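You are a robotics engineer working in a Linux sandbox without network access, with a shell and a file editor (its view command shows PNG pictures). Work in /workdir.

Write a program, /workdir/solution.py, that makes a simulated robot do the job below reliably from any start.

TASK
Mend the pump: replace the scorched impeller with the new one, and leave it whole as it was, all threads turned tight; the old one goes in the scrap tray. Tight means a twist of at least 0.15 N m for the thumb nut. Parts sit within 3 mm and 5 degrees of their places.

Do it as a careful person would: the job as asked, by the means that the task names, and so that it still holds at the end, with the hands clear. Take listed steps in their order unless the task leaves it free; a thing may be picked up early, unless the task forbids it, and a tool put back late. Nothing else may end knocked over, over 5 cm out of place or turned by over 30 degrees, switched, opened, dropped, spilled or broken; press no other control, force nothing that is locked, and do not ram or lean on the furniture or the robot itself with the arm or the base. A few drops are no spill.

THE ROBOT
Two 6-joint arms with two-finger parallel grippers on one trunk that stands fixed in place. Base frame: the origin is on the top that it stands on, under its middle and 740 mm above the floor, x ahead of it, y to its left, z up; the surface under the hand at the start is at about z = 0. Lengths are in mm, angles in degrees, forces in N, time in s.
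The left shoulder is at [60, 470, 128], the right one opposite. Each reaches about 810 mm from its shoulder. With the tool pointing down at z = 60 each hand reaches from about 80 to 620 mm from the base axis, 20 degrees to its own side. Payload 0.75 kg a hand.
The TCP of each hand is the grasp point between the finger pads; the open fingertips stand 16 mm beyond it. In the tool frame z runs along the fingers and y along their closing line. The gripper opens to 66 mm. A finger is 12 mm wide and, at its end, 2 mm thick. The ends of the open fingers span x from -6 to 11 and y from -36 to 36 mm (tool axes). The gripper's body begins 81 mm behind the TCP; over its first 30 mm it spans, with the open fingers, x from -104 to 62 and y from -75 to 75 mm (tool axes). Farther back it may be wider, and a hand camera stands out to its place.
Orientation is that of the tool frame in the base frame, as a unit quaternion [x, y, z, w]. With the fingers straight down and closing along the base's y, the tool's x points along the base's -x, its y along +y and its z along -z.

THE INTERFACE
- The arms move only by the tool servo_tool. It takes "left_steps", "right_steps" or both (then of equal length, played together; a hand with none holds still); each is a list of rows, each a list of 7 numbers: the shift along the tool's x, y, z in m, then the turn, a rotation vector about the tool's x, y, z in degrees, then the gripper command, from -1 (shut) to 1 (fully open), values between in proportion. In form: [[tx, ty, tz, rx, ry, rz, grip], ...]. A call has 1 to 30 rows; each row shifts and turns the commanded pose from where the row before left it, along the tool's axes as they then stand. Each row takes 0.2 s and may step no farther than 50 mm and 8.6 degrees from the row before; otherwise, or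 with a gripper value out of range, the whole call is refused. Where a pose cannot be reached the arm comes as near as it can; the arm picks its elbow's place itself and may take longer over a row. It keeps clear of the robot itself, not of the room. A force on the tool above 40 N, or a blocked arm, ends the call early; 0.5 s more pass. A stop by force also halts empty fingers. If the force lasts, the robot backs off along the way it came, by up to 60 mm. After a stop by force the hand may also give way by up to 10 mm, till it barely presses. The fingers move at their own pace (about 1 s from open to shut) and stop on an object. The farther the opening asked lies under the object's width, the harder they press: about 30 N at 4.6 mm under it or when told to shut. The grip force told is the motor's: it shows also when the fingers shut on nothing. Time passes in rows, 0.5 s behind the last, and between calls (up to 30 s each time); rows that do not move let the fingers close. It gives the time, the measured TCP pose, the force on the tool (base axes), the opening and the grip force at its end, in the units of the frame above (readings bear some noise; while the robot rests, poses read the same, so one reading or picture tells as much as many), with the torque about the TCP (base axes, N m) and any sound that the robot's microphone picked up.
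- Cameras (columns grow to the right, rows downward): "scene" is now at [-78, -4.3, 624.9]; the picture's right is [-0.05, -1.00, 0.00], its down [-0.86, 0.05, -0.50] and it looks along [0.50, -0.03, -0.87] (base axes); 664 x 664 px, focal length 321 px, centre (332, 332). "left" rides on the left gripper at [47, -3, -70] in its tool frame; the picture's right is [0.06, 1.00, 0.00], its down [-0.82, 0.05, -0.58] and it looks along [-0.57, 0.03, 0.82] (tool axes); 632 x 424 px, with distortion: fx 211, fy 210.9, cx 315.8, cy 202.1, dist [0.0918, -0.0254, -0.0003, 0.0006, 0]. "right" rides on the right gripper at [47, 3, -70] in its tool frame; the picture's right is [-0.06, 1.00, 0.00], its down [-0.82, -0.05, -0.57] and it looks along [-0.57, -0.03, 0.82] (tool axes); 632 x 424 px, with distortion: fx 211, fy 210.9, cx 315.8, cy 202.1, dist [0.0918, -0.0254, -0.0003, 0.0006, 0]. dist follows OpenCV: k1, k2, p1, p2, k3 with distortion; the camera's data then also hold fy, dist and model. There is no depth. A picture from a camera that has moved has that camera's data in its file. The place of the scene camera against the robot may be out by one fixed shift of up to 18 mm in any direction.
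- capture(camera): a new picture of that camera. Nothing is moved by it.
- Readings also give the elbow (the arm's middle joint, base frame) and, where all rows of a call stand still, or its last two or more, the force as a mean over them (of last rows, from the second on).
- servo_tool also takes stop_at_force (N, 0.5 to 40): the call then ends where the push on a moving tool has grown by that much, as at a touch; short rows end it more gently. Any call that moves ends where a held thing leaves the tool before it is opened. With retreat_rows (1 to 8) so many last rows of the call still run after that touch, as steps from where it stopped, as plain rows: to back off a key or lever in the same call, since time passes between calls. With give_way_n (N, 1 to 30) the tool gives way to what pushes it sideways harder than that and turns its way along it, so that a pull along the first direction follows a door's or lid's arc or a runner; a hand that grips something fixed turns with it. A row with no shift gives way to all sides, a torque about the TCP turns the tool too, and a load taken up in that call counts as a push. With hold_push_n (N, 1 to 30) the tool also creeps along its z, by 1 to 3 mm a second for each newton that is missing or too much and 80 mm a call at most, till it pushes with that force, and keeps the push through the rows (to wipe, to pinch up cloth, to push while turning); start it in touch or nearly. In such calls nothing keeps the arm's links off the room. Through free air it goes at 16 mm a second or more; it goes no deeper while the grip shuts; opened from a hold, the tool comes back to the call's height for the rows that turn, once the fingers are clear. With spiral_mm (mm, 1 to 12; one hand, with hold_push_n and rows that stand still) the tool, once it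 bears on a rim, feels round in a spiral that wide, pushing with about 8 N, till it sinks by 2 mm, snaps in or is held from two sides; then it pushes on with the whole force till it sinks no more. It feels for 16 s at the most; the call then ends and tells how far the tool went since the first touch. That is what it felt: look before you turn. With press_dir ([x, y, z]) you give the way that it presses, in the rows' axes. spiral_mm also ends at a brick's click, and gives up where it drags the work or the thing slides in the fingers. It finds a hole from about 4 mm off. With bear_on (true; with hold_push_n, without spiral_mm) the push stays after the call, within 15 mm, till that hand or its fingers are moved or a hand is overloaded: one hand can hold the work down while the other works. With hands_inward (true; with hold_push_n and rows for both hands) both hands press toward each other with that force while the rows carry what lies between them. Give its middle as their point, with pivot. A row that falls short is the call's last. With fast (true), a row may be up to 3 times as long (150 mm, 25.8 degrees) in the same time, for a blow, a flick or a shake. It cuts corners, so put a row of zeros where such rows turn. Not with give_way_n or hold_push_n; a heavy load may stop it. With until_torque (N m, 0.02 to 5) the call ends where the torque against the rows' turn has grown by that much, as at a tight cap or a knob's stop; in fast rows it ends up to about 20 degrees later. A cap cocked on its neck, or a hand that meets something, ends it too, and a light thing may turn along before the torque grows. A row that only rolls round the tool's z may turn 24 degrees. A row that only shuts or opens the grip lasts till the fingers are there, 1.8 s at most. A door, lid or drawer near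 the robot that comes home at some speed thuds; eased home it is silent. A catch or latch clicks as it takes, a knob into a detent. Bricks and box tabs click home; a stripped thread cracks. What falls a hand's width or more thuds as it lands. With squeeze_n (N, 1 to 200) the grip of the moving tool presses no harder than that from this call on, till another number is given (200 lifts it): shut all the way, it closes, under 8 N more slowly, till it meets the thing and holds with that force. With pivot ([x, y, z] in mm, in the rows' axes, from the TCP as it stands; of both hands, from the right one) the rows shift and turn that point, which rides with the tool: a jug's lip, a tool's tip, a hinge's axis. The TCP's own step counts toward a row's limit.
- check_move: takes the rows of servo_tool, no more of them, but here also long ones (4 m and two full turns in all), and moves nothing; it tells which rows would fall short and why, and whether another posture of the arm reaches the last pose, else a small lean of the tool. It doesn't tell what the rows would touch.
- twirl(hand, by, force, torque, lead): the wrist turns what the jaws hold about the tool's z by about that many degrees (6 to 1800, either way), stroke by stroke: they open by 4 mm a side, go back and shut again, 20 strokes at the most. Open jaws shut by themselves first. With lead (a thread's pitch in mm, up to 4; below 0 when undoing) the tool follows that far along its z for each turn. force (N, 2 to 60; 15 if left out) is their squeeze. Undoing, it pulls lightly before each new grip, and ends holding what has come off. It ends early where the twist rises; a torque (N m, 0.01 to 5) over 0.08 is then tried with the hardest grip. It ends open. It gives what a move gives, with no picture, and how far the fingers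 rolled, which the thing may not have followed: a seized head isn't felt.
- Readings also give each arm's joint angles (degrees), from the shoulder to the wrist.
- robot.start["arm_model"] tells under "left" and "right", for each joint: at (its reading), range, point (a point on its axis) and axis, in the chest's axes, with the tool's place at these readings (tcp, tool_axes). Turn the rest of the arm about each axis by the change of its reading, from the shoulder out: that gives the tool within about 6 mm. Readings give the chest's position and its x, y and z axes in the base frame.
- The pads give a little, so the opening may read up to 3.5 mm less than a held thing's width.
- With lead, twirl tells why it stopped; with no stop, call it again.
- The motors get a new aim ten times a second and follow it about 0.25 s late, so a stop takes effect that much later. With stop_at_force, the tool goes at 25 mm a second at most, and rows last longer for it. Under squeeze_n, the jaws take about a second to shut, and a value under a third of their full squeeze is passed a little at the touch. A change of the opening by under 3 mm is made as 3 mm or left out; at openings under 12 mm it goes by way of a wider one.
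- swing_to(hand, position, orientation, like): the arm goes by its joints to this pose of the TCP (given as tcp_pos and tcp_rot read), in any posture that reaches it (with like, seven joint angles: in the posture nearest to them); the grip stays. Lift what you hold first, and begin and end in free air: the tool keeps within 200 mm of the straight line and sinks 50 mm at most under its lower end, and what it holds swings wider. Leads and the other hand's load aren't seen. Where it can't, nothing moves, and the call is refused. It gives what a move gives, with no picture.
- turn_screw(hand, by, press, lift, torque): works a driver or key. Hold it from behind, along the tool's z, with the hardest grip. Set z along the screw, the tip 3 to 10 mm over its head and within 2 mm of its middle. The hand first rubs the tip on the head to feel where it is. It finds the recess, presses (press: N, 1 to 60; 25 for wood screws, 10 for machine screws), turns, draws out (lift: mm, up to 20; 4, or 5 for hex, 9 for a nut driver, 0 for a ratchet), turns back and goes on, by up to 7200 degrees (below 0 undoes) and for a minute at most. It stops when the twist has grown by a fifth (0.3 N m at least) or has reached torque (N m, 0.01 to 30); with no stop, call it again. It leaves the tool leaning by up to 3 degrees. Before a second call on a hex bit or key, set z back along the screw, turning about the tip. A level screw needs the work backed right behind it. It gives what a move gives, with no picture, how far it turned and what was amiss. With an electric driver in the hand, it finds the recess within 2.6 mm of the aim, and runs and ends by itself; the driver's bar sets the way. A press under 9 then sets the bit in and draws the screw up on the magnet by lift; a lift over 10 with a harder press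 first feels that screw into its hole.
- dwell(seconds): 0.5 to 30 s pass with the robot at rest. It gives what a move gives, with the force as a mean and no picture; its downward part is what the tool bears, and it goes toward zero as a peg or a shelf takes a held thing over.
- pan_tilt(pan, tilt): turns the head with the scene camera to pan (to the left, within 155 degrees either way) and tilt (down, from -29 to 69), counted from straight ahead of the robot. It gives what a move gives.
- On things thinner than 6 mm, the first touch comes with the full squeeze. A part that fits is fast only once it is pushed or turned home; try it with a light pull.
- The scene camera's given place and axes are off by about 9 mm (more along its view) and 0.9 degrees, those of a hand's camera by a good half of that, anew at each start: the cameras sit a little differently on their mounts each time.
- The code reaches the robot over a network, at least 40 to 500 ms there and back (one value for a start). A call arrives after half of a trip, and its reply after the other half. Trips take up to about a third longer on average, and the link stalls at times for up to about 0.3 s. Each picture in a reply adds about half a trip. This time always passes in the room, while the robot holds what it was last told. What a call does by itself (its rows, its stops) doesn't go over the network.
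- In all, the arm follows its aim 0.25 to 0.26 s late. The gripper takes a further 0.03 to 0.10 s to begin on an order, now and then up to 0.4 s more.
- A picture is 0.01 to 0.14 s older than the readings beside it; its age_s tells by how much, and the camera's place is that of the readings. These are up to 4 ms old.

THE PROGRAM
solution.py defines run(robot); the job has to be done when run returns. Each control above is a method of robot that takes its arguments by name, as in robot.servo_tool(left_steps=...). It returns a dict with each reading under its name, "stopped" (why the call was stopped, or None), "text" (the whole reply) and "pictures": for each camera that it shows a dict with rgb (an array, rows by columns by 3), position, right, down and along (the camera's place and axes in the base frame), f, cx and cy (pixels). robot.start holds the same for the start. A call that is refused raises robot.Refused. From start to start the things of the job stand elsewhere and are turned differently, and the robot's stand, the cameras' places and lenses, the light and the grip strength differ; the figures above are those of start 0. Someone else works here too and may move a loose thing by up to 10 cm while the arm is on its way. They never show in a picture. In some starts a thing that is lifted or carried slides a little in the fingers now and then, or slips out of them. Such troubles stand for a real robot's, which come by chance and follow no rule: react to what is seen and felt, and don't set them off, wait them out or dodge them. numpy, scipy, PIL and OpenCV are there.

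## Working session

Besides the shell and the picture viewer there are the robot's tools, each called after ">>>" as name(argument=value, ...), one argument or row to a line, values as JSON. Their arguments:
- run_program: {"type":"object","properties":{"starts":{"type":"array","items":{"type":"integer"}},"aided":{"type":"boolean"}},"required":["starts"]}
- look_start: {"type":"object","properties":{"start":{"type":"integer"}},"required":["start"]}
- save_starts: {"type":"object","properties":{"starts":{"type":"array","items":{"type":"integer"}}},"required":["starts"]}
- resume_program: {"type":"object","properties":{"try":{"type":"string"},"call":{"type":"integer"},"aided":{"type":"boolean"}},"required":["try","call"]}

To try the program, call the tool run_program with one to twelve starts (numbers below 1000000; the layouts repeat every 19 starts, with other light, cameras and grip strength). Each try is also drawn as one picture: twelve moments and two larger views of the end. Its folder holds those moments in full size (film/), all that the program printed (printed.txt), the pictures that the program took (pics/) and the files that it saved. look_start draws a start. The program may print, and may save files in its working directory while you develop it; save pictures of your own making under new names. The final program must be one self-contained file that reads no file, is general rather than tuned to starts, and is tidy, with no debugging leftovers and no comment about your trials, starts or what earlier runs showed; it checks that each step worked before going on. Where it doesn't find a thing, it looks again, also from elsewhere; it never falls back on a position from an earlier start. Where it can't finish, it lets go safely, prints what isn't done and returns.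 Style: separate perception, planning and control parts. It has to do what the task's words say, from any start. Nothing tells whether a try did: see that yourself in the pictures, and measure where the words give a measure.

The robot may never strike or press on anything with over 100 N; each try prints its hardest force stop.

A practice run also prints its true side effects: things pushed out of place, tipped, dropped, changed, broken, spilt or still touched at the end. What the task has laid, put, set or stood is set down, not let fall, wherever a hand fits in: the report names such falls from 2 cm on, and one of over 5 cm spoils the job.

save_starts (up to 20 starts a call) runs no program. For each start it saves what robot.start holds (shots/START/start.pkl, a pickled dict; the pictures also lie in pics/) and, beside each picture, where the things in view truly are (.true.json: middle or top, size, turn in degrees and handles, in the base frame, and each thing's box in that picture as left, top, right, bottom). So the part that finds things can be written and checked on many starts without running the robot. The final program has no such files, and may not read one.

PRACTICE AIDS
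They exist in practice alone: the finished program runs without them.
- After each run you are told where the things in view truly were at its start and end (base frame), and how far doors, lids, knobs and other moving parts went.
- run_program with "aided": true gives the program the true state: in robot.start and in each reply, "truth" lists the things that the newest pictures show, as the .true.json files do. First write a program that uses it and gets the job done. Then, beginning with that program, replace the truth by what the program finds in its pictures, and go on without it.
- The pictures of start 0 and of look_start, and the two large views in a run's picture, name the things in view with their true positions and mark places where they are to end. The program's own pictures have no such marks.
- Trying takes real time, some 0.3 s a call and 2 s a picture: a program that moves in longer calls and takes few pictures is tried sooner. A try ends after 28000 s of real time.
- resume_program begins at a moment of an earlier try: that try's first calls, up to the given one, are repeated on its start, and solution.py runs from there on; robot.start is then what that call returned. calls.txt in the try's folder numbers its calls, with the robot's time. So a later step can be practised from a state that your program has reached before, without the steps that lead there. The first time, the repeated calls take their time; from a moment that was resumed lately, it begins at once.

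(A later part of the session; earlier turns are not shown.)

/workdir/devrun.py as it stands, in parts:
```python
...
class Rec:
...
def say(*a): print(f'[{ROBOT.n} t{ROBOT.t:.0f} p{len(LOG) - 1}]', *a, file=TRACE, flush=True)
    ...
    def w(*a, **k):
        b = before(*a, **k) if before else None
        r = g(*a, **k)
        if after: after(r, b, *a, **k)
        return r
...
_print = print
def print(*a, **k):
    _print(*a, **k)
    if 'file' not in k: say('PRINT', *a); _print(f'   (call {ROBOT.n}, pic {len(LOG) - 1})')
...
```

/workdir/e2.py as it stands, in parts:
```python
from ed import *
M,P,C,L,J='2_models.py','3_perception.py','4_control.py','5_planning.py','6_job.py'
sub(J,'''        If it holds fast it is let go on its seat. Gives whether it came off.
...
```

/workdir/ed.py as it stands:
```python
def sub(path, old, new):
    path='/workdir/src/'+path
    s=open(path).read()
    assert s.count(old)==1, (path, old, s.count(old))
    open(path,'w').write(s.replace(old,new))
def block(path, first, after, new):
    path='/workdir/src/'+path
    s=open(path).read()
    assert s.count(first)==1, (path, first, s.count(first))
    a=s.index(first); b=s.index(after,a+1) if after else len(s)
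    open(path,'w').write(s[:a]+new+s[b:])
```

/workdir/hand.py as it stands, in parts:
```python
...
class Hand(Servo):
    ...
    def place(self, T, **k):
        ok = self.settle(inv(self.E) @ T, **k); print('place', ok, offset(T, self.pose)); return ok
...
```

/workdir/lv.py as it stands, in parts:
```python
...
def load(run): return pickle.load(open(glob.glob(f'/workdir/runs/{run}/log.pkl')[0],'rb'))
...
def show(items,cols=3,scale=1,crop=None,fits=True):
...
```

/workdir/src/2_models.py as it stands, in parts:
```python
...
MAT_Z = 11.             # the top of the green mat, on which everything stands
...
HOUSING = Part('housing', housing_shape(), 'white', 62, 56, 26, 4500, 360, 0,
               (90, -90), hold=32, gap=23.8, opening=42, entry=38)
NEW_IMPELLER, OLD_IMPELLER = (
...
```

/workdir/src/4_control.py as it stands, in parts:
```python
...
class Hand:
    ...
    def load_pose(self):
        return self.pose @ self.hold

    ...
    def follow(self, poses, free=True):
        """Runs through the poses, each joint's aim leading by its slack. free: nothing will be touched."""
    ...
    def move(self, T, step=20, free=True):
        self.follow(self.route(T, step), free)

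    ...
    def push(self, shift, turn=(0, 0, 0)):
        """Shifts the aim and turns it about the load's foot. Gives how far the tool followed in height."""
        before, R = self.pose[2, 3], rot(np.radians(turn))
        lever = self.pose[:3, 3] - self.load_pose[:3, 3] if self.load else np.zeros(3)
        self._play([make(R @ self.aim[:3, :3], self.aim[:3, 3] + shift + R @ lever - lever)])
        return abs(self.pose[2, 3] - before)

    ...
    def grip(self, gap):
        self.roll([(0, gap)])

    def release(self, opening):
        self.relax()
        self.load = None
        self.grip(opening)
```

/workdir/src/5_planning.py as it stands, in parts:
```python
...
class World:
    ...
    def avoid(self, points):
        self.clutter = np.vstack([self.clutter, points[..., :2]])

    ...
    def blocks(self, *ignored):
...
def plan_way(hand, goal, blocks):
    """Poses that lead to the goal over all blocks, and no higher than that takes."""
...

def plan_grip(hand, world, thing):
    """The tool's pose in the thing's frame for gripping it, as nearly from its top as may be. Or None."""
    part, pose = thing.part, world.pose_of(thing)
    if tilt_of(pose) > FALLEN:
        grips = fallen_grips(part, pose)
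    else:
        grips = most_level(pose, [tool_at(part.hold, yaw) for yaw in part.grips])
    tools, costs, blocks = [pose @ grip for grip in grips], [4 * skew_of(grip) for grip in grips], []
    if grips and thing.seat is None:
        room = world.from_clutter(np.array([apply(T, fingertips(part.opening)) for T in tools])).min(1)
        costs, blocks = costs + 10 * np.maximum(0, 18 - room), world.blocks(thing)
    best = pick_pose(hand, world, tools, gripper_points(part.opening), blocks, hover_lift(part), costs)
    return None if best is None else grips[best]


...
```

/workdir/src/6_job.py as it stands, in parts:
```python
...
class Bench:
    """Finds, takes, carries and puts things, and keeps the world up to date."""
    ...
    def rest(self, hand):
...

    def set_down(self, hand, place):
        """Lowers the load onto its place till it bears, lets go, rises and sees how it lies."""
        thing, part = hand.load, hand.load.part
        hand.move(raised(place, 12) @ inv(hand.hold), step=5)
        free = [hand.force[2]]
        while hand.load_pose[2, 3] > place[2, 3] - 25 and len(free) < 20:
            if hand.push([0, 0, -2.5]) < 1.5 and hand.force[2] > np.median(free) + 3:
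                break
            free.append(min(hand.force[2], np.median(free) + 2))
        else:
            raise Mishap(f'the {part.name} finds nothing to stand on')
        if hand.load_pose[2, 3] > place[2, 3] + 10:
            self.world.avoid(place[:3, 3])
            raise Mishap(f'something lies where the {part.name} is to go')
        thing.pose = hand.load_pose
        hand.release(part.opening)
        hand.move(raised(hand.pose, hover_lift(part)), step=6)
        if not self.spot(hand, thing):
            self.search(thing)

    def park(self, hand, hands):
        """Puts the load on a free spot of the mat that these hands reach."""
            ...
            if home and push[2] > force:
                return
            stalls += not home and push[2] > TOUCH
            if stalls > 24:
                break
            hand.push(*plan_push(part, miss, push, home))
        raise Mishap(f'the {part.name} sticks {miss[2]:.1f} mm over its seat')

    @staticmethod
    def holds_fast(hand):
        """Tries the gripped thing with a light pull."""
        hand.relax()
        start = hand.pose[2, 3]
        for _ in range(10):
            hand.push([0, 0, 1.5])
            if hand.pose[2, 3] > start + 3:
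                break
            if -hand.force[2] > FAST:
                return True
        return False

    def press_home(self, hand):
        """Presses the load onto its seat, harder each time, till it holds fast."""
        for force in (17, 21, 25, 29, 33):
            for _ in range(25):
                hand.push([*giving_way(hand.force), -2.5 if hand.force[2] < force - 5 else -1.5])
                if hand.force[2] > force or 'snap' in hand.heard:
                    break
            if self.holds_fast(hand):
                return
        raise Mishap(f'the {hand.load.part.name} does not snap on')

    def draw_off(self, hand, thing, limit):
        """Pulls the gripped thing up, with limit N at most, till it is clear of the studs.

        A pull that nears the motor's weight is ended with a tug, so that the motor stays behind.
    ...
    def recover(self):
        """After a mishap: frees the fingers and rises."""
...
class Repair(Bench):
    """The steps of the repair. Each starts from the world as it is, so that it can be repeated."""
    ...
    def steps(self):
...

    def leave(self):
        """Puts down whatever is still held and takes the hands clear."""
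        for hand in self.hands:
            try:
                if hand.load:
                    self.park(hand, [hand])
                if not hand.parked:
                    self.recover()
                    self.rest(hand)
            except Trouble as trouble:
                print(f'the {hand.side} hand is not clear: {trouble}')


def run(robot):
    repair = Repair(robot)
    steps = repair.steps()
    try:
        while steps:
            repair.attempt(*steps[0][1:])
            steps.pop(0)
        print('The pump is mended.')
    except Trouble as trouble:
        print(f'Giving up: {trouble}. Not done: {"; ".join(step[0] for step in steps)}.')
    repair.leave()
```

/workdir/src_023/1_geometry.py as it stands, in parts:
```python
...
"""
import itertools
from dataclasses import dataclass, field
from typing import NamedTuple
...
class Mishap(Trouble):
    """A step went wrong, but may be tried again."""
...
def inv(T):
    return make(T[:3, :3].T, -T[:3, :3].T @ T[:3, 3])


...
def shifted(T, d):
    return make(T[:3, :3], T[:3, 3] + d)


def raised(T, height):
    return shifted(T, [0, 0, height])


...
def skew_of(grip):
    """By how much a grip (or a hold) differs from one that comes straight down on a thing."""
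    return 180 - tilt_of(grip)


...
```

>>> resume_program(
  try="023_start46",
  call=385,
  aided=true,
)

```text
start 46: the program ran to its end; ended at 968 s after 307 calls; force stops 0; side effects: none; picture: runs/025_start46/film.png
truly, at the start (base frame, mm): pump housing middle [273.0, 20.0, 113.0], turned -90.0 degrees; new impeller middle [163.0, 106.0, 14.0], turned -151.0 degrees; thumb nut middle [327.0, 20.0, 118.0], turned -90.0 degrees; thumb nut middle [259.0, 64.0, 118.0], turned -90.0 degrees; thumb nut middle [259.0, -23.0, 118.0], turned -90.0 degrees; pump scrap top [281.0, -195.0, 15.0], turned -90.0 degrees; scrap tray middle [281.0, -195.0, 25.0], turned -90.0 degrees; pump motor middle [280.0, 20.0, 67.0], turned -90.0 degrees; pump job board middle [341.0, 20.0, 17.0], turned -90.0 degrees; pump leaflet middle [617.0, -255.0, 133.0], turned -91.0 degrees
truly, at the end (base frame, mm): pump housing middle [272.0, 19.0, 113.0], turned -90.0 degrees; new impeller middle [278.0, 20.0, 98.0], turned 180.0 degrees; thumb nut middle [433.0, 42.0, 18.0], turned -174.0 degrees; thumb nut middle [274.0, 213.0, 18.0], turned -177.0 degrees; thumb nut middle [313.0, 263.0, 18.0], turned 33.0 degrees; scorched impeller middle [280.0, -193.0, 24.0], turned -92.0 degrees; pump scrap top [281.0, -195.0, 15.0], turned -90.0 degrees; pump motor middle [279.0, 20.0, 67.0], turned -90.0 degrees; pump job board middle [341.0, 20.0, 17.0], turned -90.0 degrees; scrap tray middle [281.0, -195.0, 25.0], turned -90.0 degrees; pump leaflet middle [617.0, -255.0, 133.0], turned -91.0 degrees
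7 put the housing back call 385 | DONE 967.5 374
   (call 692, pic 104)
```

```bash
cd /workdir; grep -E "PRINT|INSERT|load|push|LEAVE|DRAW|PARK" runs/025_start46/trace.txt | awk '/INSERT/{p=1} /LEAVE/{p=0} p||/PRINT/' | sed -E 's/ +/ /g; s/tip \[[^]]*\]//; s/gap.*//' | awk '/load/{printf "%s ", $0; next} {sub(/^\[[^]]*\]/,""); print}' | cut -c1-200 | awk '{z=$0} 1' | grep -vE "load \[[^]]* (8[5-9]|9[0-9]|10[0-9])\.[0-9 ]*\]"
```

```text
 PRINT yaw 0
 INSERT
[400 t680 p4] load [ -0.36 -0.9 145.06] tilt 0.3 err [-0.4 1.1 0.1] [405 t684 p5] load [ 0.54 -0.33 143.31] tilt 0.7 err [-0.6 -0.5 0.4] [407 t687 p6] load [ -0.2 1.87 127.35] tilt 0.8 err [-0.9 0.5 0
[409 t688 p7] load [ 0.01 -0.31 123.75] tilt 0.7 err [ 0.4 -0.4 0.9]  push [-0.01 -0.21 -3. ] [-0. -0.02 -0. ] l  F[ 2.4 -5.9 1.2] 
[411 t690 p8] load [ 0.49 0.24 120.85] tilt 0.8 err [-0.1 0.1 0. ]  push [-0.25 -0.48 -3. ] [-0. -0.05 -0. ] l  F[ 2.6 -4.9 0.5] 
[413 t691 p9] load [ 0.17 0.17 119.65] tilt 0.6 err [-0.4 0.2 -0.2]  push [-0.08 -0.09 -3. ] [-0. -0.03 -0. ] l  F[ 2.3 -4.7 0.2] 
[415 t692 p10] load [ 0.3 -0.14 116.77] tilt 0.7 err [-0.2 -0.2 -0.1]  push [ 0. -0.51 -3. ] [-0. -0.07 -0. ] l  F[ 2.2 -4.9 1.3] 
[417 t694 p11] load [ 0.13 -0.57 114.44] tilt 0.3 err [0.4 0.4 0.6]  push [ 0. -0.57 -3. ] [-0. -0. -0.] l  F[ 1.6 -4.1 0.8] 
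[419 t695 p12] load [ 0.38 -0.68 112.67] tilt 0.4 err [0.6 0.3 0.8]  push [ 0. -0.33 -3. ] [-0. -0. -0.] l  F[ 2.1 -3.1 1.4] 
 INSERT
[521 t803 p43] load [ 1.49 -0.58 144.24] tilt 0.6 err [0.7 0. 0.4] [526 t808 p44] load [ 0.31 0.55 142.65] tilt 0.4 err [1.6 0.4 0.8] [528 t810 p45] load [ 0.03 0.79 132.41] tilt 0.3 err [1.1 0.6 0.5]
[530 t812 p46] load [ -0.12 -0.02 131.15] tilt 0.2 err [0.9 0.9 0.2]  push [ 0.06 -0.03 -3. ] [-0. -0. -0.] l  F[ 2.9 -5.7 0.6] 
[532 t813 p47] load [ -0.2 -0.28 128.04] tilt 0.1 err [0.8 0.7 1.1]  push [ 0.1 -0.14 -3. ] [-0. -0. -0.] l  F[ 2.8 -5.2 1.1] 
[534 t814 p48] load [ -0.57 0.21 124.53] tilt 0.2 err [1.5 0.1 0.6]  push [ 0.28 -0.18 -3. ] [-0. -0. -0.] l  F[ 2.1 -5.7 0.9] 
[536 t816 p49] load [ -0.4 -0.35 122.97] tilt 0.2 err [0.6 0.6 0.1]  push [ 0.2 -0.11 -3. ] [-0. -0. -0.] l  F[ 2.1 -6.1 0.7] 
[538 t817 p50] load [ -0.03 -0.64 120.57] tilt 0.3 err [ 0.9 0.4 -0.4]  push [ 0.02 -0.12 -3. ] [-0. -0. -0.] l  F[ 2.5 -5. 0.9] 
[540 t818 p51] load [ 0.21 -0.71 118.69] tilt 0.6 err [ 1. 0.3 -0.3]  push [-0.1 0.36 -3. ] [-0. 0.02 -0. ] l  F[ 3. -5.1 2. ] 
[542 t820 p52] load [ -0.11 0.11 112.17] tilt 0.5 err [0.8 1.1 0.2]  push [ 0. -0.63 -3. ] [-0. -0. -0.] l  F[ 2.7 -4.3 1.2] 
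[570 t839 p66] load [-0.08 -0.21 84.91] tilt 0.0 err [0. 0.8 0. ]  PRINT yaw -90
 INSERT
[634 t920 p78] load [ 0.03 -1.29 143.99] tilt 0.5 err [-0.1 0.8 0. ] [640 t926 p79] load [ 0.13 0.69 143.11] tilt 1.1 err [ 1.5 0.3 -0.7] [642 t928 p80] load [ 1. 1.12 127.46] tilt 0.8 err [ 2.3 -0.2 
[644 t929 p81] load [ 0.68 0.45 126.11] tilt 0.6 err [ 3. -0.8 -1.8]  push [-0.34 -0.46 -1. ] [-0. -0. -0.] l  F[ 2.5 -5.1 0.4] 
[646 t931 p82] load [ 0.03 0.07 125.74] tilt 0.2 err [ 2.2 -0. -1.1]  push [-0.01 -0.08 -3. ] [-0. -0. -0.] l  F[ 2.6 -6.1 0.6] 
[648 t932 p83] load [ -0.67 -0.05 123.43] tilt 0.0 err [ 1.4 -0. -1.5]  push [ 0.33 -0.42 -3. ] [-0. -0. -0.] l  F[ 2. -4.7 1.3] 
[650 t934 p84] load [ -0.51 -0.4 121.63] tilt 0.2 err [ 1.6 0.7 -1.3]  push [ 0.26 0.2 -3. ] [-0. -0. -0.] l  F[ 2.6 -4.9 2.8] 
[652 t935 p85] load [ -0.04 0.25 120.08] tilt 0.8 err [ 0.8 0.5 -0.9]  push [ 0.02 -0.12 -3. ] [ 0.02 0.04 -0. ] l  F[ 2.2 -3.5 1.5] 
[654 t936 p86] load [ 0.21 -0.32 118.31] tilt 0.8 err [ 1. -0.1 -0.6]  push [-0.1 0.16 -3. ] [ 0.01 0.01 -0. ] l  F[ 4. -5. 1.2] 
[656 t938 p87] load [ 0. 0.29 114.78] tilt 0.8 err [ 0.8 0.5 -1.2]  push [ 0.3 -0.6 -3. ] [-0. 0.04 -0. ] l  F[ 2.9 -4.5 0.3] 
[658 t939 p88] load [ -0.34 -0.1 114.03] tilt 1.2 err [0.4 1.3 0. ]  push [ 0. -0.45 -3. ] [ 0.11 0.09 -0. ] l  F[ 2.8 -2.9 1.1] 
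[660 t940 p89] load [ -0.47 -0.31 111.92] tilt 1.4 err [ 0.1 1.2 -0.1]  push [ 0. 0. -3.] [ 0.15 0.16 -0. ] l  F[ 0.3 -0.9 -1.3] 
[662 t942 p90] load [ -0.64 -0.32 111.51] tilt 1.4 err [-0. 1.1 -0.5]  push [ 0. 0. -3.] [ 0.13 0.16 -0. ] l  F[ 2.3 -2.3 0.9] 
[688 t960 p103] load [-0.03 -0.2 84.78] tilt 0.3 err [ 0. 1. -0.1]  PRINT DONE 967.5 374
```

```bash
cd /workdir; for r in runs/02[123]*; do grep -H -B4 -m1 -E "slipped|not seen in the fingers" $r/trace.txt | cut -c6-190; done; python - <<'E'
import pickle
for run,a,b in (('023_start40',725,745),('023_start41',0,0),('022_start34',200,204)):
    C=pickle.load(open(f'runs/{run}/calls.pkl','rb'))
    for n,name,k,r in C:
        if r.get('stopped'): print(run,n,r['stopped'],[len(v) for v in k.values()],r['text'][-300:].replace('\n',' | '))
E
```

```text
022_start32/trace.txt-[63 t142 p20] PARK
022_start32/trace.txt-[64 t142 p21] parking [380.37 208.55  11.  ]
022_start32/trace.txt-[64 t142 p21] parking [230.23 158.95  11.  ]
022_start32/trace.txt-[65 t147 p21] REPLY stopped in row 9 (left hand): the held thing left the tool; the commanded pose is now the measured one ['stops so far: 1, the hardest at 51 N',
022_start32/trace.txt:[65 t147 p21] PRINT the thumb nut slipped out of the fingers; trying again
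022_start34/trace.txt-[201 t396 p59] PARK
022_start34/trace.txt-[202 t396 p60] parking [ 424.8  -158.04   11.  ]
022_start34/trace.txt-[202 t396 p60] parking [ 435.93 -317.97   11.  ]
022_start34/trace.txt-[203 t400 p60] REPLY stopped in row 9 (right hand): the held thing left the tool; the commanded pose is now the measured one ['heard: thud', 'stopped in row 9 (rig
022_start34/trace.txt:[203 t400 p60] PRINT the thumb nut slipped out of the fingers; trying again
023_start40/trace.txt-[729 t1156 p221]   follow 5 r tip [ 420.92 -186.67   40.98] F[ 0.1 -0.9 -2.7] gap 21.5 err [ 1.29  0.11 -3.13] j [ 38.  26.  86.   1.  69. -71.]
023_start40/trace.txt-[730 t1156 p222]     track thumb nut 0.83 40 [ 0.83  0.45 -0.63 -0.39 -0.05  0.  ]
023_start40/trace.txt-[730 t1156 p222] INSERT
023_start40/trace.txt-[731 t1159 p222] REPLY stopped in row 7 (right hand): the held thing left the tool; the commanded pose is now the measured one ['stopped in row 7 (right hand): the
023_start40/trace.txt:[731 t1159 p222] PRINT the thumb nut slipped out of the fingers; trying again
023_start41/trace.txt-[645 t1058 p195]   roll 1 (0, 0) True twist -0.04 r tip [ 438.03 -147.58   15.77] F[-2.  -0.7 -0.2] gap 21.0
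023_start41/trace.txt-[646 t1060 p195]   follow 5 r tip [ 437.82 -147.68   42.66] F[ 0.3 -1.  -1.6] gap 21.3 err [-0.18 -0.08 -3.11] j [41. 32. 76. -1. 72. -9.]
023_start41/trace.txt-[647 t1060 p196]     track thumb nut 0.23 10 [-1.19  0.2  -0.72 -0.86 -0.23  0.  ]
023_start41/trace.txt-[647 t1060 p196]     track thumb nut 0.32 14 [-0.7   0.6  -1.36  1.38 -2.95  0.  ]
023_start41/trace.txt:[647 t1060 p196] PRINT the thumb nut is not seen in the fingers; trying again
023_start50/trace.txt-[261 t465 p70]   push [-0.04  0.25  4.  ] [0 0 0] l tip [284.27  25.38 159.9 ] F[-1.7  3.2 -3.1] gap 24.9
023_start50/trace.txt-[262 t466 p70]   push [-0.04  0.17  4.  ] [0 0 0] l tip [283.94  26.01 162.01] F[-1.4  2.5 -2.5] gap 23.8
023_start50/trace.txt-[263 t466 p71]     track housing 0.32 59 [ 0.04 -0.12 -1.11  0.09  1.23 -0.02]
023_start50/trace.txt-[263 t466 p71]     track housing 0.3 56 [ 0.14 -0.06 -1.47  0.45  0.95 -0.01]
023_start50/trace.txt:[263 t466 p71] PRINT the housing is not seen in the fingers; trying againTraceback (most recent call last):
  File "<stdin>", line 5, in <module>
TypeError: object of type 'float' has no len()
```

```bash
cd /workdir; cat > e3.py <<'E'
from ed import *
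M,P,C,L,J='2_models.py','3_perception.py','4_control.py','5_planning.py','6_job.py'
sub(M,"(90, -90), hold=32,","(0, 25, -25), hold=30,")
sub(L,'''def plan_grip(hand, world, thing):
    """The tool's pose in the thing's frame for gripping it, as nearly from its top as may be. Or None."""
''','''def grip_cost(part, grip):
    """Grips from straight above are best; on the housing with the camera over the outlet, where two studs show."""
    return 4 * skew_of(grip) + (400 * (1 + np.cos(np.arctan2(grip[1, 0], grip[0, 0]))) if part is HOUSING else 0)


def plan_grip(hand, world, thing):
    """The tool's pose in the thing's frame for gripping it, or None."""
''')
sub(L,"[4 * skew_of(grip) for grip in grips]","[grip_cost(part, grip) for grip in grips]")
block(J,'    def set_down','        thing.pose = hand.load_pose\n','''    @staticmethod
    def lower(hand, limit):
        """Lowers the load till it bears, or else to the limit. Gives whether it bears."""
        free = [hand.force[2]]
        while hand.load_pose[2, 3] > limit and len(free) < 100:
            if hand.push([0, 0, -2.5]) < 1.5 and hand.force[2] > np.median(free) + 3:
                return True
            free.append(min(hand.force[2], np.median(free) + 2))
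        return False

    def set_down(self, hand, place):
        """Lowers the load onto its place, lets go, rises and sees how it lies."""
        thing, part = hand.load, hand.load.part
        hand.move(raised(place, 12) @ inv(hand.hold), step=5)
        if not self.lower(hand, place[2, 3] - 25):
            raise Mishap(f'the {part.name} finds nothing to stand on')
        if hand.load_pose[2, 3] > place[2, 3] + 10:
            self.world.avoid(place[:3, 3])
            raise Mishap(f'something lies where the {part.name} is to go')
''')
block(J,'    def leave(self):','def run(robot)','''    def leave(self):
        """Puts down whatever is still held, right below the hand if need be, and takes the hands clear."""
        for hand in self.hands:
            with contextlib.suppress(Trouble):
                if hand.load:
                    self.park(hand, [hand])
            try:
                if hand.load:
                    self.lower(hand, MAT_Z - 25)
                    hand.release(hand.load.part.opening)
                if not hand.parked:
                    self.recover()
                    self.rest(hand)
            except Trouble as trouble:
                print(f'The {hand.side} hand is not clear: {trouble}.')


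''')
sub('1_geometry.py','import itertools\n','import contextlib\nimport itertools\n')
E
python e3.py; cat > xinj.py <<'E'
# ---- fault injection: each process takes the next job of the list
import os
def take_ticket():
    for i in range(100):
        try: os.close(os.open(f'/workdir/inj/{i}', os.O_CREAT | os.O_EXCL)); return i
        except FileExistsError: pass
STEP = [0]
_attempt = Repair.attempt
def attempt(self, step, *a, **k):
    STEP[0] = [i for i, s in enumerate(self.steps()) if s[1] == step and (len(s) < 3 or s[2] is a[0])][0]
    if FAULT[0] is None: FAULT[0] = list(FAULTS[take_ticket() % len(FAULTS)]); _print('FAULT', FAULT[0])
    for f in list(FAULT[0]):
        if f[0] == 'belief' and f[1] == STEP[0]:
            FAULT[0].remove(f); w = self.world; say('INJECT', f)
            if f[2] == 'pump': w.pump = shifted(w.pump, [*f[3], 0])
            else: t = w.nuts[int(f[2])] if f[2] in '012' else getattr(w, f[2]); t.pose = shifted(t.pose, [*f[3], 0])
    return _attempt(self, step, *a, **k)
Repair.attempt = attempt
FAULT = [None]
_travel = Bench.travel
def travel(self, hand, goal, *ignored):
    for f in FAULT[0] or []:
        if f[0] == 'drop' and f[1] == STEP[0] and hand.load:
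            FAULT[0].remove(f); way = plan_way(hand, goal, self.world.blocks(hand.load, *ignored))
            hand.follow(way[:max(1, int(len(way) * f[2]))]); say('INJECT', f, hand.load_pose[:3, 3])
            load, hand.load = hand.load, None; hand.grip(load.part.gap + 5); hand.load = load; hand.grip(0)
    return _travel(self, hand, goal, *ignored)
Bench.travel = travel
E
cat > cfg_f.py <<'E'
FAULTS = [[('drop', 1, .6)], [('drop', 4, .7)], [('drop', 5, .5)], [('drop', 6, .5)], [('drop', 7, .5)], [('drop', 8, .6)], [('drop', 10, .8)],
          [('belief', 5, 'tray', (60, -70)), ('belief', 6, 'new', (70, 60))], [('belief', 7, 'housing', (-60, 70)), ('belief', 8, '0', (-20, 90))],
          [('belief', 2, 'pump', (50, -70))], [], []]
E
rm -rf inj; mkdir inj; ./mk.sh devrun.py cfg.py xinj.py cfg_f.py; python t13.py | cut -c1-150 | head -4; python -c "import solution" ; rm -f trace.txt
```

```text
0 3 left 20.0 [425.  37.] [294. 256.] [354. 287.] [375. 167.] relay [396. -23.] 1.0 [[True, False], [True, False]]
1 3 right -80.0 [427.  29.] [ 392. -222.] [ 452. -251.] [ 410. -102.] relay [236. 145.] 0.9 [[False, True], [True, False]]
2 0 right -130.0 [428.  25.] [397.  94.] [326. 143.] [ 409. -105.] relay [245. 192.] 0.3 [[False, True], [True, True]]
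3 1 right -130.0 [417. -61.] [ 377. -121.] [447.  -1.] [397. 109.] relay [247. 189.] 0.5 [[False, True], [True, True]]
```

>>> run_program(
  starts=[55,56,57,58,59,60,61,62,63,64,65,66],
  aided=true,
)

```text
start 55: the program ran to its end; ended at 1296 s after 904 calls; force stops 0; side effects: none; picture: runs/026_start55/film.png
truly, at the start (base frame, mm): pump housing middle [273.0, 20.0, 113.0], turned -90.0 degrees; new impeller middle [280.0, 200.0, 20.0], turned 152.0 degrees; thumb nut middle [327.0, 20.0, 118.0], turned -90.0 degrees; thumb nut middle [259.0, 63.0, 118.0], turned -90.0 degrees; thumb nut middle [259.0, -24.0, 118.0], turned -90.0 degrees; scorched impeller middle [279.0, 20.0, 98.0], turned -90.0 degrees; pump scrap top [281.0, -195.0, 15.0], turned -90.0 degrees; pump motor middle [280.0, 20.0, 67.0], turned -90.0 degrees; pump job board middle [341.0, 20.0, 17.0], turned -90.0 degrees; scrap tray middle [281.0, -195.0, 25.0], turned -90.0 degrees; pump leaflet middle [613.0, -238.0, 133.0], turned -91.0 degrees
truly, at the end (base frame, mm): pump housing middle [274.0, 18.0, 113.0], turned -87.0 degrees; new impeller middle [280.0, 19.0, 98.0], turned 92.0 degrees; thumb nut middle [328.0, 21.0, 118.0], turned 90.0 degrees; thumb nut middle [258.0, 61.0, 118.0], turned -22.0 degrees; thumb nut middle [261.0, -26.0, 118.0], turned 170.0 degrees; scorched impeller middle [278.0, -189.0, 24.0], turned -88.0 degrees; pump scrap top [282.0, -196.0, 15.0], turned -90.0 degrees; scrap tray middle [282.0, -196.0, 25.0], turned -90.0 degrees; pump leaflet middle [613.0, -238.0, 133.0], turned -91.0 degrees; pump motor middle [281.0, 19.0, 67.0], turned -88.0 degrees; pump job board middle [342.0, 19.0, 17.0], turned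 -90.0 degrees
0 find the pump call 0 | FAULT [('belief', 5, 'tray', (60, -70)), ('belief', 6, 'new', (70, 60))]
1 take off nut 1 call 11 | 2 take off nut 2 call 87 | 3 take off nut 3 call 157 | 4 take off the housing call 231 | 5 put the scorched impeller in the tray call 270 | 6 fit the new impeller call 321 | 7 put the housing back call 403 | 8 tighten nut 1 call 480 | 9 tighten nut 2 call 592 | 10 tighten nut 3 call 716 | the thumb nut is no longer between the fingers; trying again
   (call 724, pic 206)
11 check the pump call 835 | DONE 1285.8 1387
   (call 900, pic 252)

start 56: the program ran to its end; ended at 1768 s after 1124 calls; force stops 0; side effects: none; picture: runs/026_start56/film.png
truly, at the start (base frame, mm): pump housing middle [273.0, 20.0, 113.0], turned -90.0 degrees; new impeller middle [178.0, 132.0, 18.0], turned -4.0 degrees; thumb nut middle [327.0, 20.0, 118.0], turned -90.0 degrees; thumb nut middle [259.0, 64.0, 118.0], turned -90.0 degrees; thumb nut middle [259.0, -23.0, 118.0], turned -90.0 degrees; pump scrap top [281.0, -195.0, 15.0], turned -90.0 degrees; pump motor middle [280.0, 20.0, 67.0], turned -90.0 degrees; scrap tray middle [281.0, -195.0, 25.0], turned -90.0 degrees; pump job board middle [341.0, 20.0, 17.0], turned -90.0 degrees; pump leaflet middle [611.0, -250.0, 133.0], turned -90.0 degrees
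truly, at the end (base frame, mm): pump housing middle [273.0, 16.0, 113.0], turned -89.0 degrees; new impeller middle [279.0, 16.0, 99.0], turned -11.0 degrees; thumb nut middle [327.0, 17.0, 118.0], turned 57.0 degrees; thumb nut middle [258.0, 60.0, 118.0], turned -4.0 degrees; thumb nut middle [259.0, -27.0, 118.0], turned -163.0 degrees; scorched impeller middle [286.0, -195.0, 24.0], turned -88.0 degrees; pump scrap top [282.0, -196.0, 15.0], turned -90.0 degrees; scrap tray middle [282.0, -196.0, 25.0], turned -90.0 degrees; pump leaflet middle [611.0, -250.0, 133.0], turned -90.0 degrees; pump motor middle [280.0, 16.0, 67.0], turned -89.0 degrees; pump job board middle [342.0, 19.0, 17.0], turned -90.0 degrees
0 find the pump call 0 | FAULT [('drop', 1, 0.6)]
1 take off nut 1 call 11 | the thumb nut slipped out of the fingers; trying again
   (call 74, pic 21)
2 take off nut 2 call 107 | 3 take off nut 3 call 182 | 4 take off the housing call 260 | 5 put the scorched impeller in the tray call 300 | 6 fit the new impeller call 352 | the new impeller does not snap on; trying again
   (call 508, pic 104)
7 put the housing back call 639 | 8 tighten nut 1 call 718 | 9 tighten nut 2 call 822 | 10 tighten nut 3 call 934 | 11 check the pump call 1046 | DONE 1756.6 1858
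   (call 1120, pic 258)

start 57: the program ran to its end; ended at 1321 s after 876 calls; force stops 0; side effects: none; picture: runs/026_start57/film.png
truly, at the start (base frame, mm): pump housing middle [273.0, 20.0, 113.0], turned -90.0 degrees; new impeller middle [230.0, 237.0, 20.0], turned 24.0 degrees; thumb nut middle [327.0, 20.0, 118.0], turned -90.0 degrees; thumb nut middle [259.0, 64.0, 118.0], turned -90.0 degrees; thumb nut middle [259.0, -23.0, 118.0], turned -90.0 degrees; pump scrap top [281.0, -195.0, 15.0], turned -90.0 degrees; scrap tray middle [281.0, -195.0, 25.0], turned -90.0 degrees; pump motor middle [280.0, 20.0, 67.0], turned -90.0 degrees; pump job board middle [341.0, 20.0, 17.0], turned -90.0 degrees; pump leaflet middle [611.0, -250.0, 133.0], turned -90.0 degrees
truly, at the end (base frame, mm): pump housing middle [273.0, 19.0, 113.0], turned -90.0 degrees; new impeller middle [278.0, 19.0, 98.0], turned 0.0 degrees; thumb nut middle [326.0, 19.0, 118.0], turned -97.0 degrees; thumb nut middle [258.0, 62.0, 118.0], turned 138.0 degrees; thumb nut middle [258.0, -25.0, 118.0], turned -167.0 degrees; scorched impeller middle [281.0, -195.0, 24.0], turned -90.0 degrees; pump scrap top [281.0, -195.0, 15.0], turned -90.0 degrees; scrap tray middle [281.0, -195.0, 25.0], turned -90.0 degrees; pump leaflet middle [611.0, -250.0, 133.0], turned -90.0 degrees; pump motor middle [279.0, 19.0, 67.0], turned -90.0 degrees; pump job board middle [341.0, 20.0, 17.0], turned -90.0 degrees
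0 find the pump call 0 | FAULT [('drop', 4, 0.7)]
1 take off nut 1 call 11 | 2 take off nut 2 call 83 | 3 take off nut 3 call 156 | 4 take off the housing call 217 | the housing slipped out of the fingers; trying again
   (call 248, pic 66)
5 put the scorched impeller in the tray call 278 | 6 fit the new impeller call 338 | 7 put the housing back call 414 | 8 tighten nut 1 call 482 | 9 tighten nut 2 call 596 | 10 tighten nut 3 call 695 | 11 check the pump call 815 | DONE 1311.2 1393
   (call 872, pic 244)

start 58: the program ran to its end; ended at 1330 s after 941 calls; force stops 0; side effects: none; picture: runs/026_start58/film.png
truly, at the start (base frame, mm): pump housing middle [273.0, -80.0, 113.0], turned -90.0 degrees; new impeller middle [203.0, 127.0, 20.0], turned 153.0 degrees; thumb nut middle [327.0, -80.0, 118.0], turned -90.0 degrees; thumb nut middle [259.0, -37.0, 118.0], turned -90.0 degrees; thumb nut middle [259.0, -124.0, 118.0], turned -90.0 degrees; pump scrap top [281.0, -295.0, 15.0], turned -90.0 degrees; scrap tray middle [281.0, -295.0, 25.0], turned -90.0 degrees; pump motor middle [280.0, -80.0, 67.0], turned -90.0 degrees; pump job board middle [341.0, -80.0, 17.0], turned -90.0 degrees; pump leaflet middle [615.0, -415.0, 133.0], turned -90.0 degrees
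truly, at the end (base frame, mm): pump housing middle [273.0, -81.0, 113.0], turned -91.0 degrees; new impeller middle [279.0, -81.0, 99.0], turned 179.0 degrees; thumb nut middle [326.0, -82.0, 118.0], turned -82.0 degrees; thumb nut middle [259.0, -38.0, 118.0], turned 126.0 degrees; thumb nut middle [258.0, -125.0, 118.0], turned 133.0 degrees; scorched impeller middle [285.0, -292.0, 24.0], turned -90.0 degrees; pump scrap top [281.0, -294.0, 15.0], turned -90.0 degrees; scrap tray middle [281.0, -294.0, 25.0], turned -90.0 degrees; pump motor middle [279.0, -81.0, 67.0], turned -91.0 degrees; pump leaflet middle [615.0, -415.0, 133.0], turned -90.0 degrees; pump job board middle [341.0, -79.0, 17.0], turned -90.0 degrees
0 find the pump call 0 | FAULT [('belief', 2, 'pump', (50, -70))]
1 take off nut 1 call 11 | 2 take off nut 2 call 73 | the pump is not seen clearly; trying again
   (call 76, pic 24)
3 take off nut 3 call 149 | 4 take off the housing call 216 | 5 put the scorched impeller in the tray call 259 | 6 fit the new impeller call 300 | 7 put the housing back call 488 | 8 tighten nut 1 call 576 | 9 tighten nut 2 call 674 | 10 tighten nut 3 call 767 | 11 check the pump call 875 | DONE 1321.1 1437
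   (call 937, pic 240)

start 59: the program ran to its end; ended at 908 s after 636 calls; force stops 0; side effects: none; picture: runs/026_start59/film.png
truly, at the start (base frame, mm): pump housing middle [273.0, -130.0, 113.0], turned -90.0 degrees; new impeller middle [191.0, 83.0, 20.0], turned 159.0 degrees; thumb nut middle [327.0, -130.0, 118.0], turned -90.0 degrees; thumb nut middle [259.0, -87.0, 118.0], turned -90.0 degrees; thumb nut middle [259.0, -174.0, 118.0], turned -90.0 degrees; pump scrap top [281.0, -345.0, 15.0], turned -90.0 degrees; scrap tray middle [281.0, -345.0, 25.0], turned -90.0 degrees; pump leaflet middle [611.0, -400.0, 133.0], turned -90.0 degrees; pump motor middle [280.0, -130.0, 67.0], turned -90.0 degrees; pump job board middle [341.0, -130.0, 17.0], turned -90.0 degrees
truly, at the end (base frame, mm): pump housing middle [272.0, -132.0, 113.0], turned -90.0 degrees; new impeller middle [277.0, -133.0, 98.0], turned 180.0 degrees; thumb nut middle [325.0, -133.0, 118.0], turned -120.0 degrees; thumb nut middle [386.0, -25.0, 18.0], turned 156.0 degrees; thumb nut middle [322.0, 15.0, 18.0], turned -145.0 degrees; scorched impeller middle [285.0, -344.0, 24.0], turned -90.0 degrees; pump scrap top [281.0, -345.0, 15.0], turned -90.0 degrees; scrap tray middle [281.0, -345.0, 25.0], turned -90.0 degrees; pump motor middle [278.0, -133.0, 67.0], turned -90.0 degrees; pump job board middle [341.0, -130.0, 17.0], turned -90.0 degrees; pump leaflet middle [611.0, -400.0, 133.0], turned -90.0 degrees
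0 find the pump call 0 | FAULT [('drop', 8, 0.6)]
1 take off nut 1 call 11 | 2 take off nut 2 call 77 | 3 take off nut 3 call 153 | 4 take off the housing call 226 | 5 put the scorched impeller in the tray call 275 | 6 fit the new impeller call 316 | 7 put the housing back call 443 | 8 tighten nut 1 call 503 | the thumb nut slipped out of the fingers; trying again
   (call 527, pic 133)
the thumb nut slipped out of the fingers; trying again
   (call 551, pic 140)
the thumb nut is no longer between the fingers; trying again
   (call 564, pic 144)
the nut is not seen on its stud; trying again
   (call 615, pic 163)
the nut is not seen on its stud; trying again
   (call 624, pic 165)
GIVING UP the nut is not seen on its stud
   (call 632, pic 167)

start 60: the program ran to its end; ended at 1806 s after 1057 calls; force stops 0; side effects: none; picture: runs/026_start60/film.png
truly, at the start (base frame, mm): pump housing middle [273.0, -130.0, 113.0], turned -90.0 degrees; new impeller middle [158.0, -56.0, 13.0], turned -51.0 degrees; thumb nut middle [327.0, -130.0, 118.0], turned -90.0 degrees; thumb nut middle [259.0, -86.0, 118.0], turned -90.0 degrees; thumb nut middle [259.0, -173.0, 118.0], turned -90.0 degrees; pump scrap top [281.0, -345.0, 15.0], turned -90.0 degrees; scrap tray middle [281.0, -345.0, 25.0], turned -90.0 degrees; pump motor middle [280.0, -130.0, 67.0], turned -90.0 degrees; pump leaflet middle [611.0, -400.0, 133.0], turned -90.0 degrees; pump job board middle [341.0, -130.0, 17.0], turned -90.0 degrees
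truly, at the end (base frame, mm): pump housing middle [272.0, -131.0, 113.0], turned -90.0 degrees; thumb nut middle [326.0, -132.0, 118.0], turned -25.0 degrees; thumb nut middle [258.0, -88.0, 118.0], turned -107.0 degrees; thumb nut middle [258.0, -175.0, 118.0], turned -163.0 degrees; scorched impeller middle [286.0, -347.0, 24.0], turned -90.0 degrees; pump scrap top [281.0, -344.0, 15.0], turned -90.0 degrees; scrap tray middle [281.0, -344.0, 25.0], turned -90.0 degrees; pump motor middle [279.0, -132.0, 67.0], turned -90.0 degrees; pump job board middle [341.0, -129.0, 17.0], turned -90.0 degrees; pump leaflet middle [611.0, -400.0, 133.0], turned -90.0 degrees
0 find the pump call 0 | FAULT [('drop', 10, 0.8)]
1 take off nut 1 call 11 | 2 take off nut 2 call 82 | 3 take off nut 3 call 144 | 4 take off the housing call 214 | 5 put the scorched impeller in the tray call 252 | 6 fit the new impeller call 289 | the new impeller slipped out of the fingers; trying again
   (call 319, pic 79)
7 put the housing back call 395 | 8 tighten nut 1 call 456 | 9 tighten nut 2 call 568 | 10 tighten nut 3 call 652 | the thumb nut slipped out of the fingers; trying again
   (call 672, pic 187)
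the thumb nut does not stay put; trying again
   (call 724, pic 211)
the thumb nut does not stay put; trying again
   (call 776, pic 235)
the thumb nut does not stay put; trying again
   (call 828, pic 259)
the thumb nut is no longer between the fingers; trying again
   (call 850, pic 266)
11 check the pump call 991 | DONE 1797.5 1679
   (call 1053, pic 315)

start 61: the program ran to its end; ended at 905 s after 623 calls; force stops 0; side effects: none; picture: runs/026_start61/film.png
truly, at the start (base frame, mm): pump housing middle [273.0, 20.0, 113.0], turned -90.0 degrees; new impeller middle [166.0, 72.0, 14.0], turned -67.0 degrees; thumb nut middle [327.0, 20.0, 118.0], turned -90.0 degrees; thumb nut middle [259.0, 63.0, 118.0], turned -90.0 degrees; thumb nut middle [259.0, -24.0, 118.0], turned -90.0 degrees; scorched impeller middle [279.0, 20.0, 98.0], turned -90.0 degrees; pump scrap top [281.0, -195.0, 15.0], turned -90.0 degrees; scrap tray middle [281.0, -195.0, 25.0], turned -90.0 degrees; pump motor middle [280.0, 20.0, 67.0], turned -90.0 degrees; pump job board middle [341.0, 20.0, 17.0], turned -90.0 degrees; pump leaflet middle [611.0, -250.0, 133.0], turned -90.0 degrees
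truly, at the end (base frame, mm): pump housing middle [272.0, 19.0, 113.0], turned -89.0 degrees; new impeller middle [278.0, 19.0, 98.0], turned -90.0 degrees; thumb nut middle [326.0, 19.0, 118.0], turned 131.0 degrees; thumb nut middle [237.0, 196.0, 18.0], turned -157.0 degrees; thumb nut middle [258.0, 265.0, 18.0], turned 41.0 degrees; scorched impeller middle [281.0, -194.0, 24.0], turned -91.0 degrees; pump scrap top [281.0, -195.0, 15.0], turned -90.0 degrees; scrap tray middle [281.0, -195.0, 25.0], turned -90.0 degrees; pump leaflet middle [611.0, -250.0, 133.0], turned -90.0 degrees; pump motor middle [279.0, 19.0, 67.0], turned -89.0 degrees
0 find the pump call 0 | FAULT [('drop', 7, 0.5)]
1 take off nut 1 call 11 | 2 take off nut 2 call 76 | 3 take off nut 3 call 150 | 4 take off the housing call 232 | 5 put the scorched impeller in the tray call 278 | 6 fit the new impeller call 335 | 7 put the housing back call 408 | the housing slipped out of the fingers; trying again
   (call 424, pic 112)
8 tighten nut 1 call 491 | the thumb nut slipped out of the fingers; trying again
   (call 506, pic 142)
the nut is not seen on its stud; trying again
   (call 574, pic 165)
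the nut is not seen on its stud; trying again
   (call 586, pic 167)
the nut is not seen on its stud; trying again
   (call 600, pic 169)
the nut is not seen on its stud; trying again
   (call 609, pic 171)
GIVING UP the nut is not seen on its stud
   (call 619, pic 173)

start 62: the program ran to its end; ended at 1162 s after 779 calls; force stops 0; side effects: none; picture: runs/026_start62/film.png
truly, at the start (base frame, mm): pump housing middle [273.0, 20.0, 113.0], turned -90.0 degrees; new impeller middle [246.0, 152.0, 20.0], turned -61.0 degrees; thumb nut middle [327.0, 20.0, 118.0], turned -90.0 degrees; thumb nut middle [259.0, 64.0, 118.0], turned -90.0 degrees; thumb nut middle [259.0, -23.0, 118.0], turned -90.0 degrees; pump scrap top [281.0, -195.0, 15.0], turned -90.0 degrees; pump motor middle [280.0, 20.0, 67.0], turned -90.0 degrees; scrap tray middle [281.0, -195.0, 25.0], turned -90.0 degrees; pump job board middle [341.0, 20.0, 17.0], turned -90.0 degrees; pump leaflet middle [617.0, -271.0, 133.0], turned -89.0 degrees
truly, at the end (base frame, mm): pump housing middle [273.0, 17.0, 113.0], turned -91.0 degrees; thumb nut middle [427.0, 56.0, 18.0], turned 102.0 degrees; thumb nut middle [256.0, 235.0, 18.0], turned -162.0 degrees; thumb nut middle [446.0, 116.0, 18.0], turned -174.0 degrees; scorched impeller middle [282.0, -196.0, 24.0], turned -90.0 degrees; pump scrap top [282.0, -196.0, 15.0], turned -90.0 degrees; scrap tray middle [282.0, -196.0, 25.0], turned -90.0 degrees; pump leaflet middle [617.0, -271.0, 133.0], turned -89.0 degrees; pump motor middle [279.0, 18.0, 67.0], turned -91.0 degrees; pump job board middle [342.0, 19.0, 17.0], turned -90.0 degrees
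0 find the pump call 0 | FAULT [('belief', 7, 'housing', (-60, 70)), ('belief', 8, '0', (-20, 90))]
1 take off nut 1 call 11 | 2 take off nut 2 call 95 | 3 take off nut 3 call 162 | 4 take off the housing call 249 | 5 put the scorched impeller in the tray call 287 | 6 fit the new impeller call 342 | the new impeller does not snap on; trying again
   (call 484, pic 96)
the new impeller does not snap on; trying again
   (call 600, pic 113)
7 put the housing back call 682 | 8 tighten nut 1 call 758 | GIVING UP the thumb nut is out of reach
   (call 775, pic 167)

start 63: the program ran to its end; ended at 1356 s after 878 calls; force stops 0; side effects: none; picture: runs/026_start63/film.png
truly, at the start (base frame, mm): pump housing middle [273.0, -130.0, 113.0], turned -90.0 degrees; new impeller middle [231.0, 47.0, 20.0], turned 16.0 degrees; thumb nut middle [327.0, -130.0, 118.0], turned -90.0 degrees; thumb nut middle [259.0, -87.0, 118.0], turned -90.0 degrees; thumb nut middle [259.0, -174.0, 118.0], turned -90.0 degrees; pump scrap top [281.0, -345.0, 15.0], turned -90.0 degrees; scrap tray middle [281.0, -345.0, 25.0], turned -90.0 degrees; pump motor middle [280.0, -130.0, 67.0], turned -90.0 degrees; pump job board middle [341.0, -130.0, 17.0], turned -90.0 degrees; pump leaflet middle [617.0, -405.0, 133.0], turned -90.0 degrees
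truly, at the end (base frame, mm): pump housing middle [273.0, -129.0, 113.0], turned -91.0 degrees; thumb nut middle [327.0, -130.0, 118.0], turned -145.0 degrees; thumb nut middle [260.0, -85.0, 118.0], turned -22.0 degrees; thumb nut middle [258.0, -172.0, 118.0], turned -22.0 degrees; scorched impeller middle [285.0, -347.0, 24.0], turned -91.0 degrees; pump scrap top [281.0, -344.0, 15.0], turned -90.0 degrees; scrap tray middle [281.0, -344.0, 25.0], turned -90.0 degrees; pump motor middle [280.0, -129.0, 67.0], turned -91.0 degrees; pump job board middle [341.0, -129.0, 17.0], turned -90.0 degrees; pump leaflet middle [617.0, -405.0, 133.0], turned -90.0 degrees
0 find the pump call 0 | FAULT [('drop', 6, 0.5)]
1 take off nut 1 call 11 | 2 take off nut 2 call 76 | 3 take off nut 3 call 142 | 4 take off the housing call 210 | 5 put the scorched impeller in the tray call 250 | 6 fit the new impeller call 290 | the new impeller slipped out of the fingers; trying again
   (call 312, pic 79)
7 put the housing back call 394 | 8 tighten nut 1 call 465 | 9 tighten nut 2 call 604 | 10 tighten nut 3 call 714 | 11 check the pump call 812 | DONE 1347.4 1390
   (call 874, pic 239)

start 64: the program ran to its end; ended at 1011 s after 747 calls; force stops 0; side effects: none; picture: runs/026_start64/film.png
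truly, at the start (base frame, mm): pump housing middle [273.0, 20.0, 113.0], turned -90.0 degrees; new impeller middle [240.0, 134.0, 20.0], turned -135.0 degrees; thumb nut middle [327.0, 20.0, 118.0], turned -90.0 degrees; thumb nut middle [259.0, 64.0, 118.0], turned -90.0 degrees; thumb nut middle [259.0, -23.0, 118.0], turned -90.0 degrees; pump scrap top [281.0, -195.0, 15.0], turned -90.0 degrees; scrap tray middle [281.0, -195.0, 25.0], turned -90.0 degrees; pump motor middle [280.0, 20.0, 67.0], turned -90.0 degrees; pump job board middle [341.0, 20.0, 17.0], turned -90.0 degrees; pump leaflet middle [613.0, -257.0, 133.0], turned -90.0 degrees
truly, at the end (base frame, mm): pump housing middle [369.0, 180.0, 39.0], turned -58.0 degrees; new impeller middle [349.0, 295.0, 20.0], turned -90.0 degrees; thumb nut middle [424.0, 52.0, 18.0], turned 130.0 degrees; thumb nut middle [256.0, 215.0, 18.0], turned -162.0 degrees; thumb nut middle [283.0, 273.0, 18.0], turned -166.0 degrees; scorched impeller middle [284.0, -194.0, 24.0], turned -91.0 degrees; pump scrap top [282.0, -196.0, 15.0], turned -90.0 degrees; scrap tray middle [282.0, -196.0, 25.0], turned -90.0 degrees; pump leaflet middle [613.0, -257.0, 133.0], turned -90.0 degrees; pump motor middle [278.0, 17.0, 67.0], turned -91.0 degrees
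0 find the pump call 0 | FAULT []
1 take off nut 1 call 11 | 2 take off nut 2 call 79 | 3 take off nut 3 call 143 | 4 take off the housing call 206 | 5 put the scorched impeller in the tray call 249 | 6 fit the new impeller call 303 | the new impeller does not snap on; trying again
   (call 448, pic 93)
the new impeller does not snap on; trying again
   (call 572, pic 110)
the new impeller does not snap on; trying again
   (call 714, pic 121)
the new impeller is not seen in the fingers; trying again
   (call 717, pic 122)
the new impeller is not seen in the fingers; trying again
   (call 720, pic 123)
GIVING UP the new impeller is not seen in the fingers
   (call 723, pic 124)

start 65: the program ran to its end; ended at 1268 s after 887 calls; force stops 0; side effects: none; picture: runs/026_start65/film.png
truly, at the start (base frame, mm): pump housing middle [273.0, 20.0, 113.0], turned -90.0 degrees; new impeller middle [164.0, 106.0, 14.0], turned -151.0 degrees; thumb nut middle [327.0, 20.0, 118.0], turned -90.0 degrees; thumb nut middle [259.0, 63.0, 118.0], turned -90.0 degrees; thumb nut middle [259.0, -24.0, 118.0], turned -90.0 degrees; scorched impeller middle [279.0, 20.0, 98.0], turned -90.0 degrees; pump scrap top [281.0, -195.0, 15.0], turned -90.0 degrees; pump motor middle [280.0, 20.0, 67.0], turned -90.0 degrees; pump job board middle [341.0, 20.0, 17.0], turned -90.0 degrees; scrap tray middle [281.0, -195.0, 25.0], turned -90.0 degrees; pump leaflet middle [617.0, -256.0, 133.0], turned -91.0 degrees
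truly, at the end (base frame, mm): pump housing middle [274.0, 18.0, 113.0], turned -90.0 degrees; new impeller middle [279.0, 18.0, 98.0], turned 180.0 degrees; thumb nut middle [327.0, 18.0, 118.0], turned -13.0 degrees; thumb nut middle [259.0, 62.0, 118.0], turned 149.0 degrees; thumb nut middle [259.0, -25.0, 118.0], turned -162.0 degrees; scorched impeller middle [282.0, -194.0, 24.0], turned -92.0 degrees; pump scrap top [282.0, -196.0, 15.0], turned -90.0 degrees; scrap tray middle [282.0, -196.0, 25.0], turned -90.0 degrees; pump leaflet middle [617.0, -256.0, 133.0], turned -91.0 degrees; pump motor middle [280.0, 18.0, 67.0], turned -90.0 degrees
0 find the pump call 0 | FAULT [('drop', 5, 0.5)]
1 take off nut 1 call 11 | 2 take off nut 2 call 77 | 3 take off nut 3 call 141 | 4 take off the housing call 209 | 5 put the scorched impeller in the tray call 250 | the scorched impeller slipped out of the fingers; trying again
   (call 292, pic 76)
6 fit the new impeller call 321 | 7 put the housing back call 395 | 8 tighten nut 1 call 477 | 9 tighten nut 2 call 582 | 10 tighten nut 3 call 691 | 11 check the pump call 802 | DONE 1258.7 1336
   (call 883, pic 249)

start 66: the program ran to its end; ended at 1937 s after 1433 calls; force stops 0; side effects: none; picture: runs/026_start66/film.png
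truly, at the start (base frame, mm): pump housing middle [273.0, 20.0, 113.0], turned -90.0 degrees; new impeller middle [170.0, -21.0, 15.0], turned -164.0 degrees; thumb nut middle [327.0, 20.0, 118.0], turned -90.0 degrees; thumb nut middle [259.0, 63.0, 118.0], turned -90.0 degrees; thumb nut middle [259.0, -24.0, 118.0], turned -90.0 degrees; scorched impeller middle [279.0, 20.0, 98.0], turned -90.0 degrees; pump scrap top [281.0, -195.0, 15.0], turned -90.0 degrees; scrap tray middle [281.0, -195.0, 25.0], turned -90.0 degrees; pump motor middle [280.0, 20.0, 67.0], turned -90.0 degrees; pump job board middle [341.0, 20.0, 17.0], turned -90.0 degrees; pump leaflet middle [618.0, -232.0, 133.0], turned -89.0 degrees
truly, at the end (base frame, mm): pump housing middle [271.0, 22.0, 113.0], turned -93.0 degrees; thumb nut middle [324.0, 19.0, 118.0], turned -118.0 degrees; thumb nut middle [258.0, 66.0, 118.0], turned -173.0 degrees; thumb nut middle [254.0, -21.0, 118.0], turned -151.0 degrees; scorched impeller middle [282.0, -195.0, 24.0], turned -90.0 degrees; pump scrap top [282.0, -196.0, 15.0], turned -90.0 degrees; scrap tray middle [282.0, -196.0, 25.0], turned -90.0 degrees; pump leaflet middle [618.0, -232.0, 133.0], turned -89.0 degrees; pump motor middle [277.0, 21.0, 67.0], turned -93.0 degrees
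0 find the pump call 0 | FAULT []
1 take off nut 1 call 11 | 2 take off nut 2 call 73 | 3 take off nut 3 call 142 | 4 take off the housing call 221 | 5 put the scorched impeller in the tray call 264 | 6 fit the new impeller call 321 | the new impeller does not snap on; trying again
   (call 478, pic 100)
the new impeller does not snap on; trying again
   (call 600, pic 112)
the new impeller does not snap on; trying again
   (call 730, pic 124)
the new impeller does not snap on; trying again
   (call 858, pic 136)
7 put the housing back call 946 | 8 tighten nut 1 call 1019 | 9 tighten nut 2 call 1133 | 10 tighten nut 3 call 1247 | 11 check the pump call 1360 | DONE 1926.5 2167
   (call 1429, pic 297)
```

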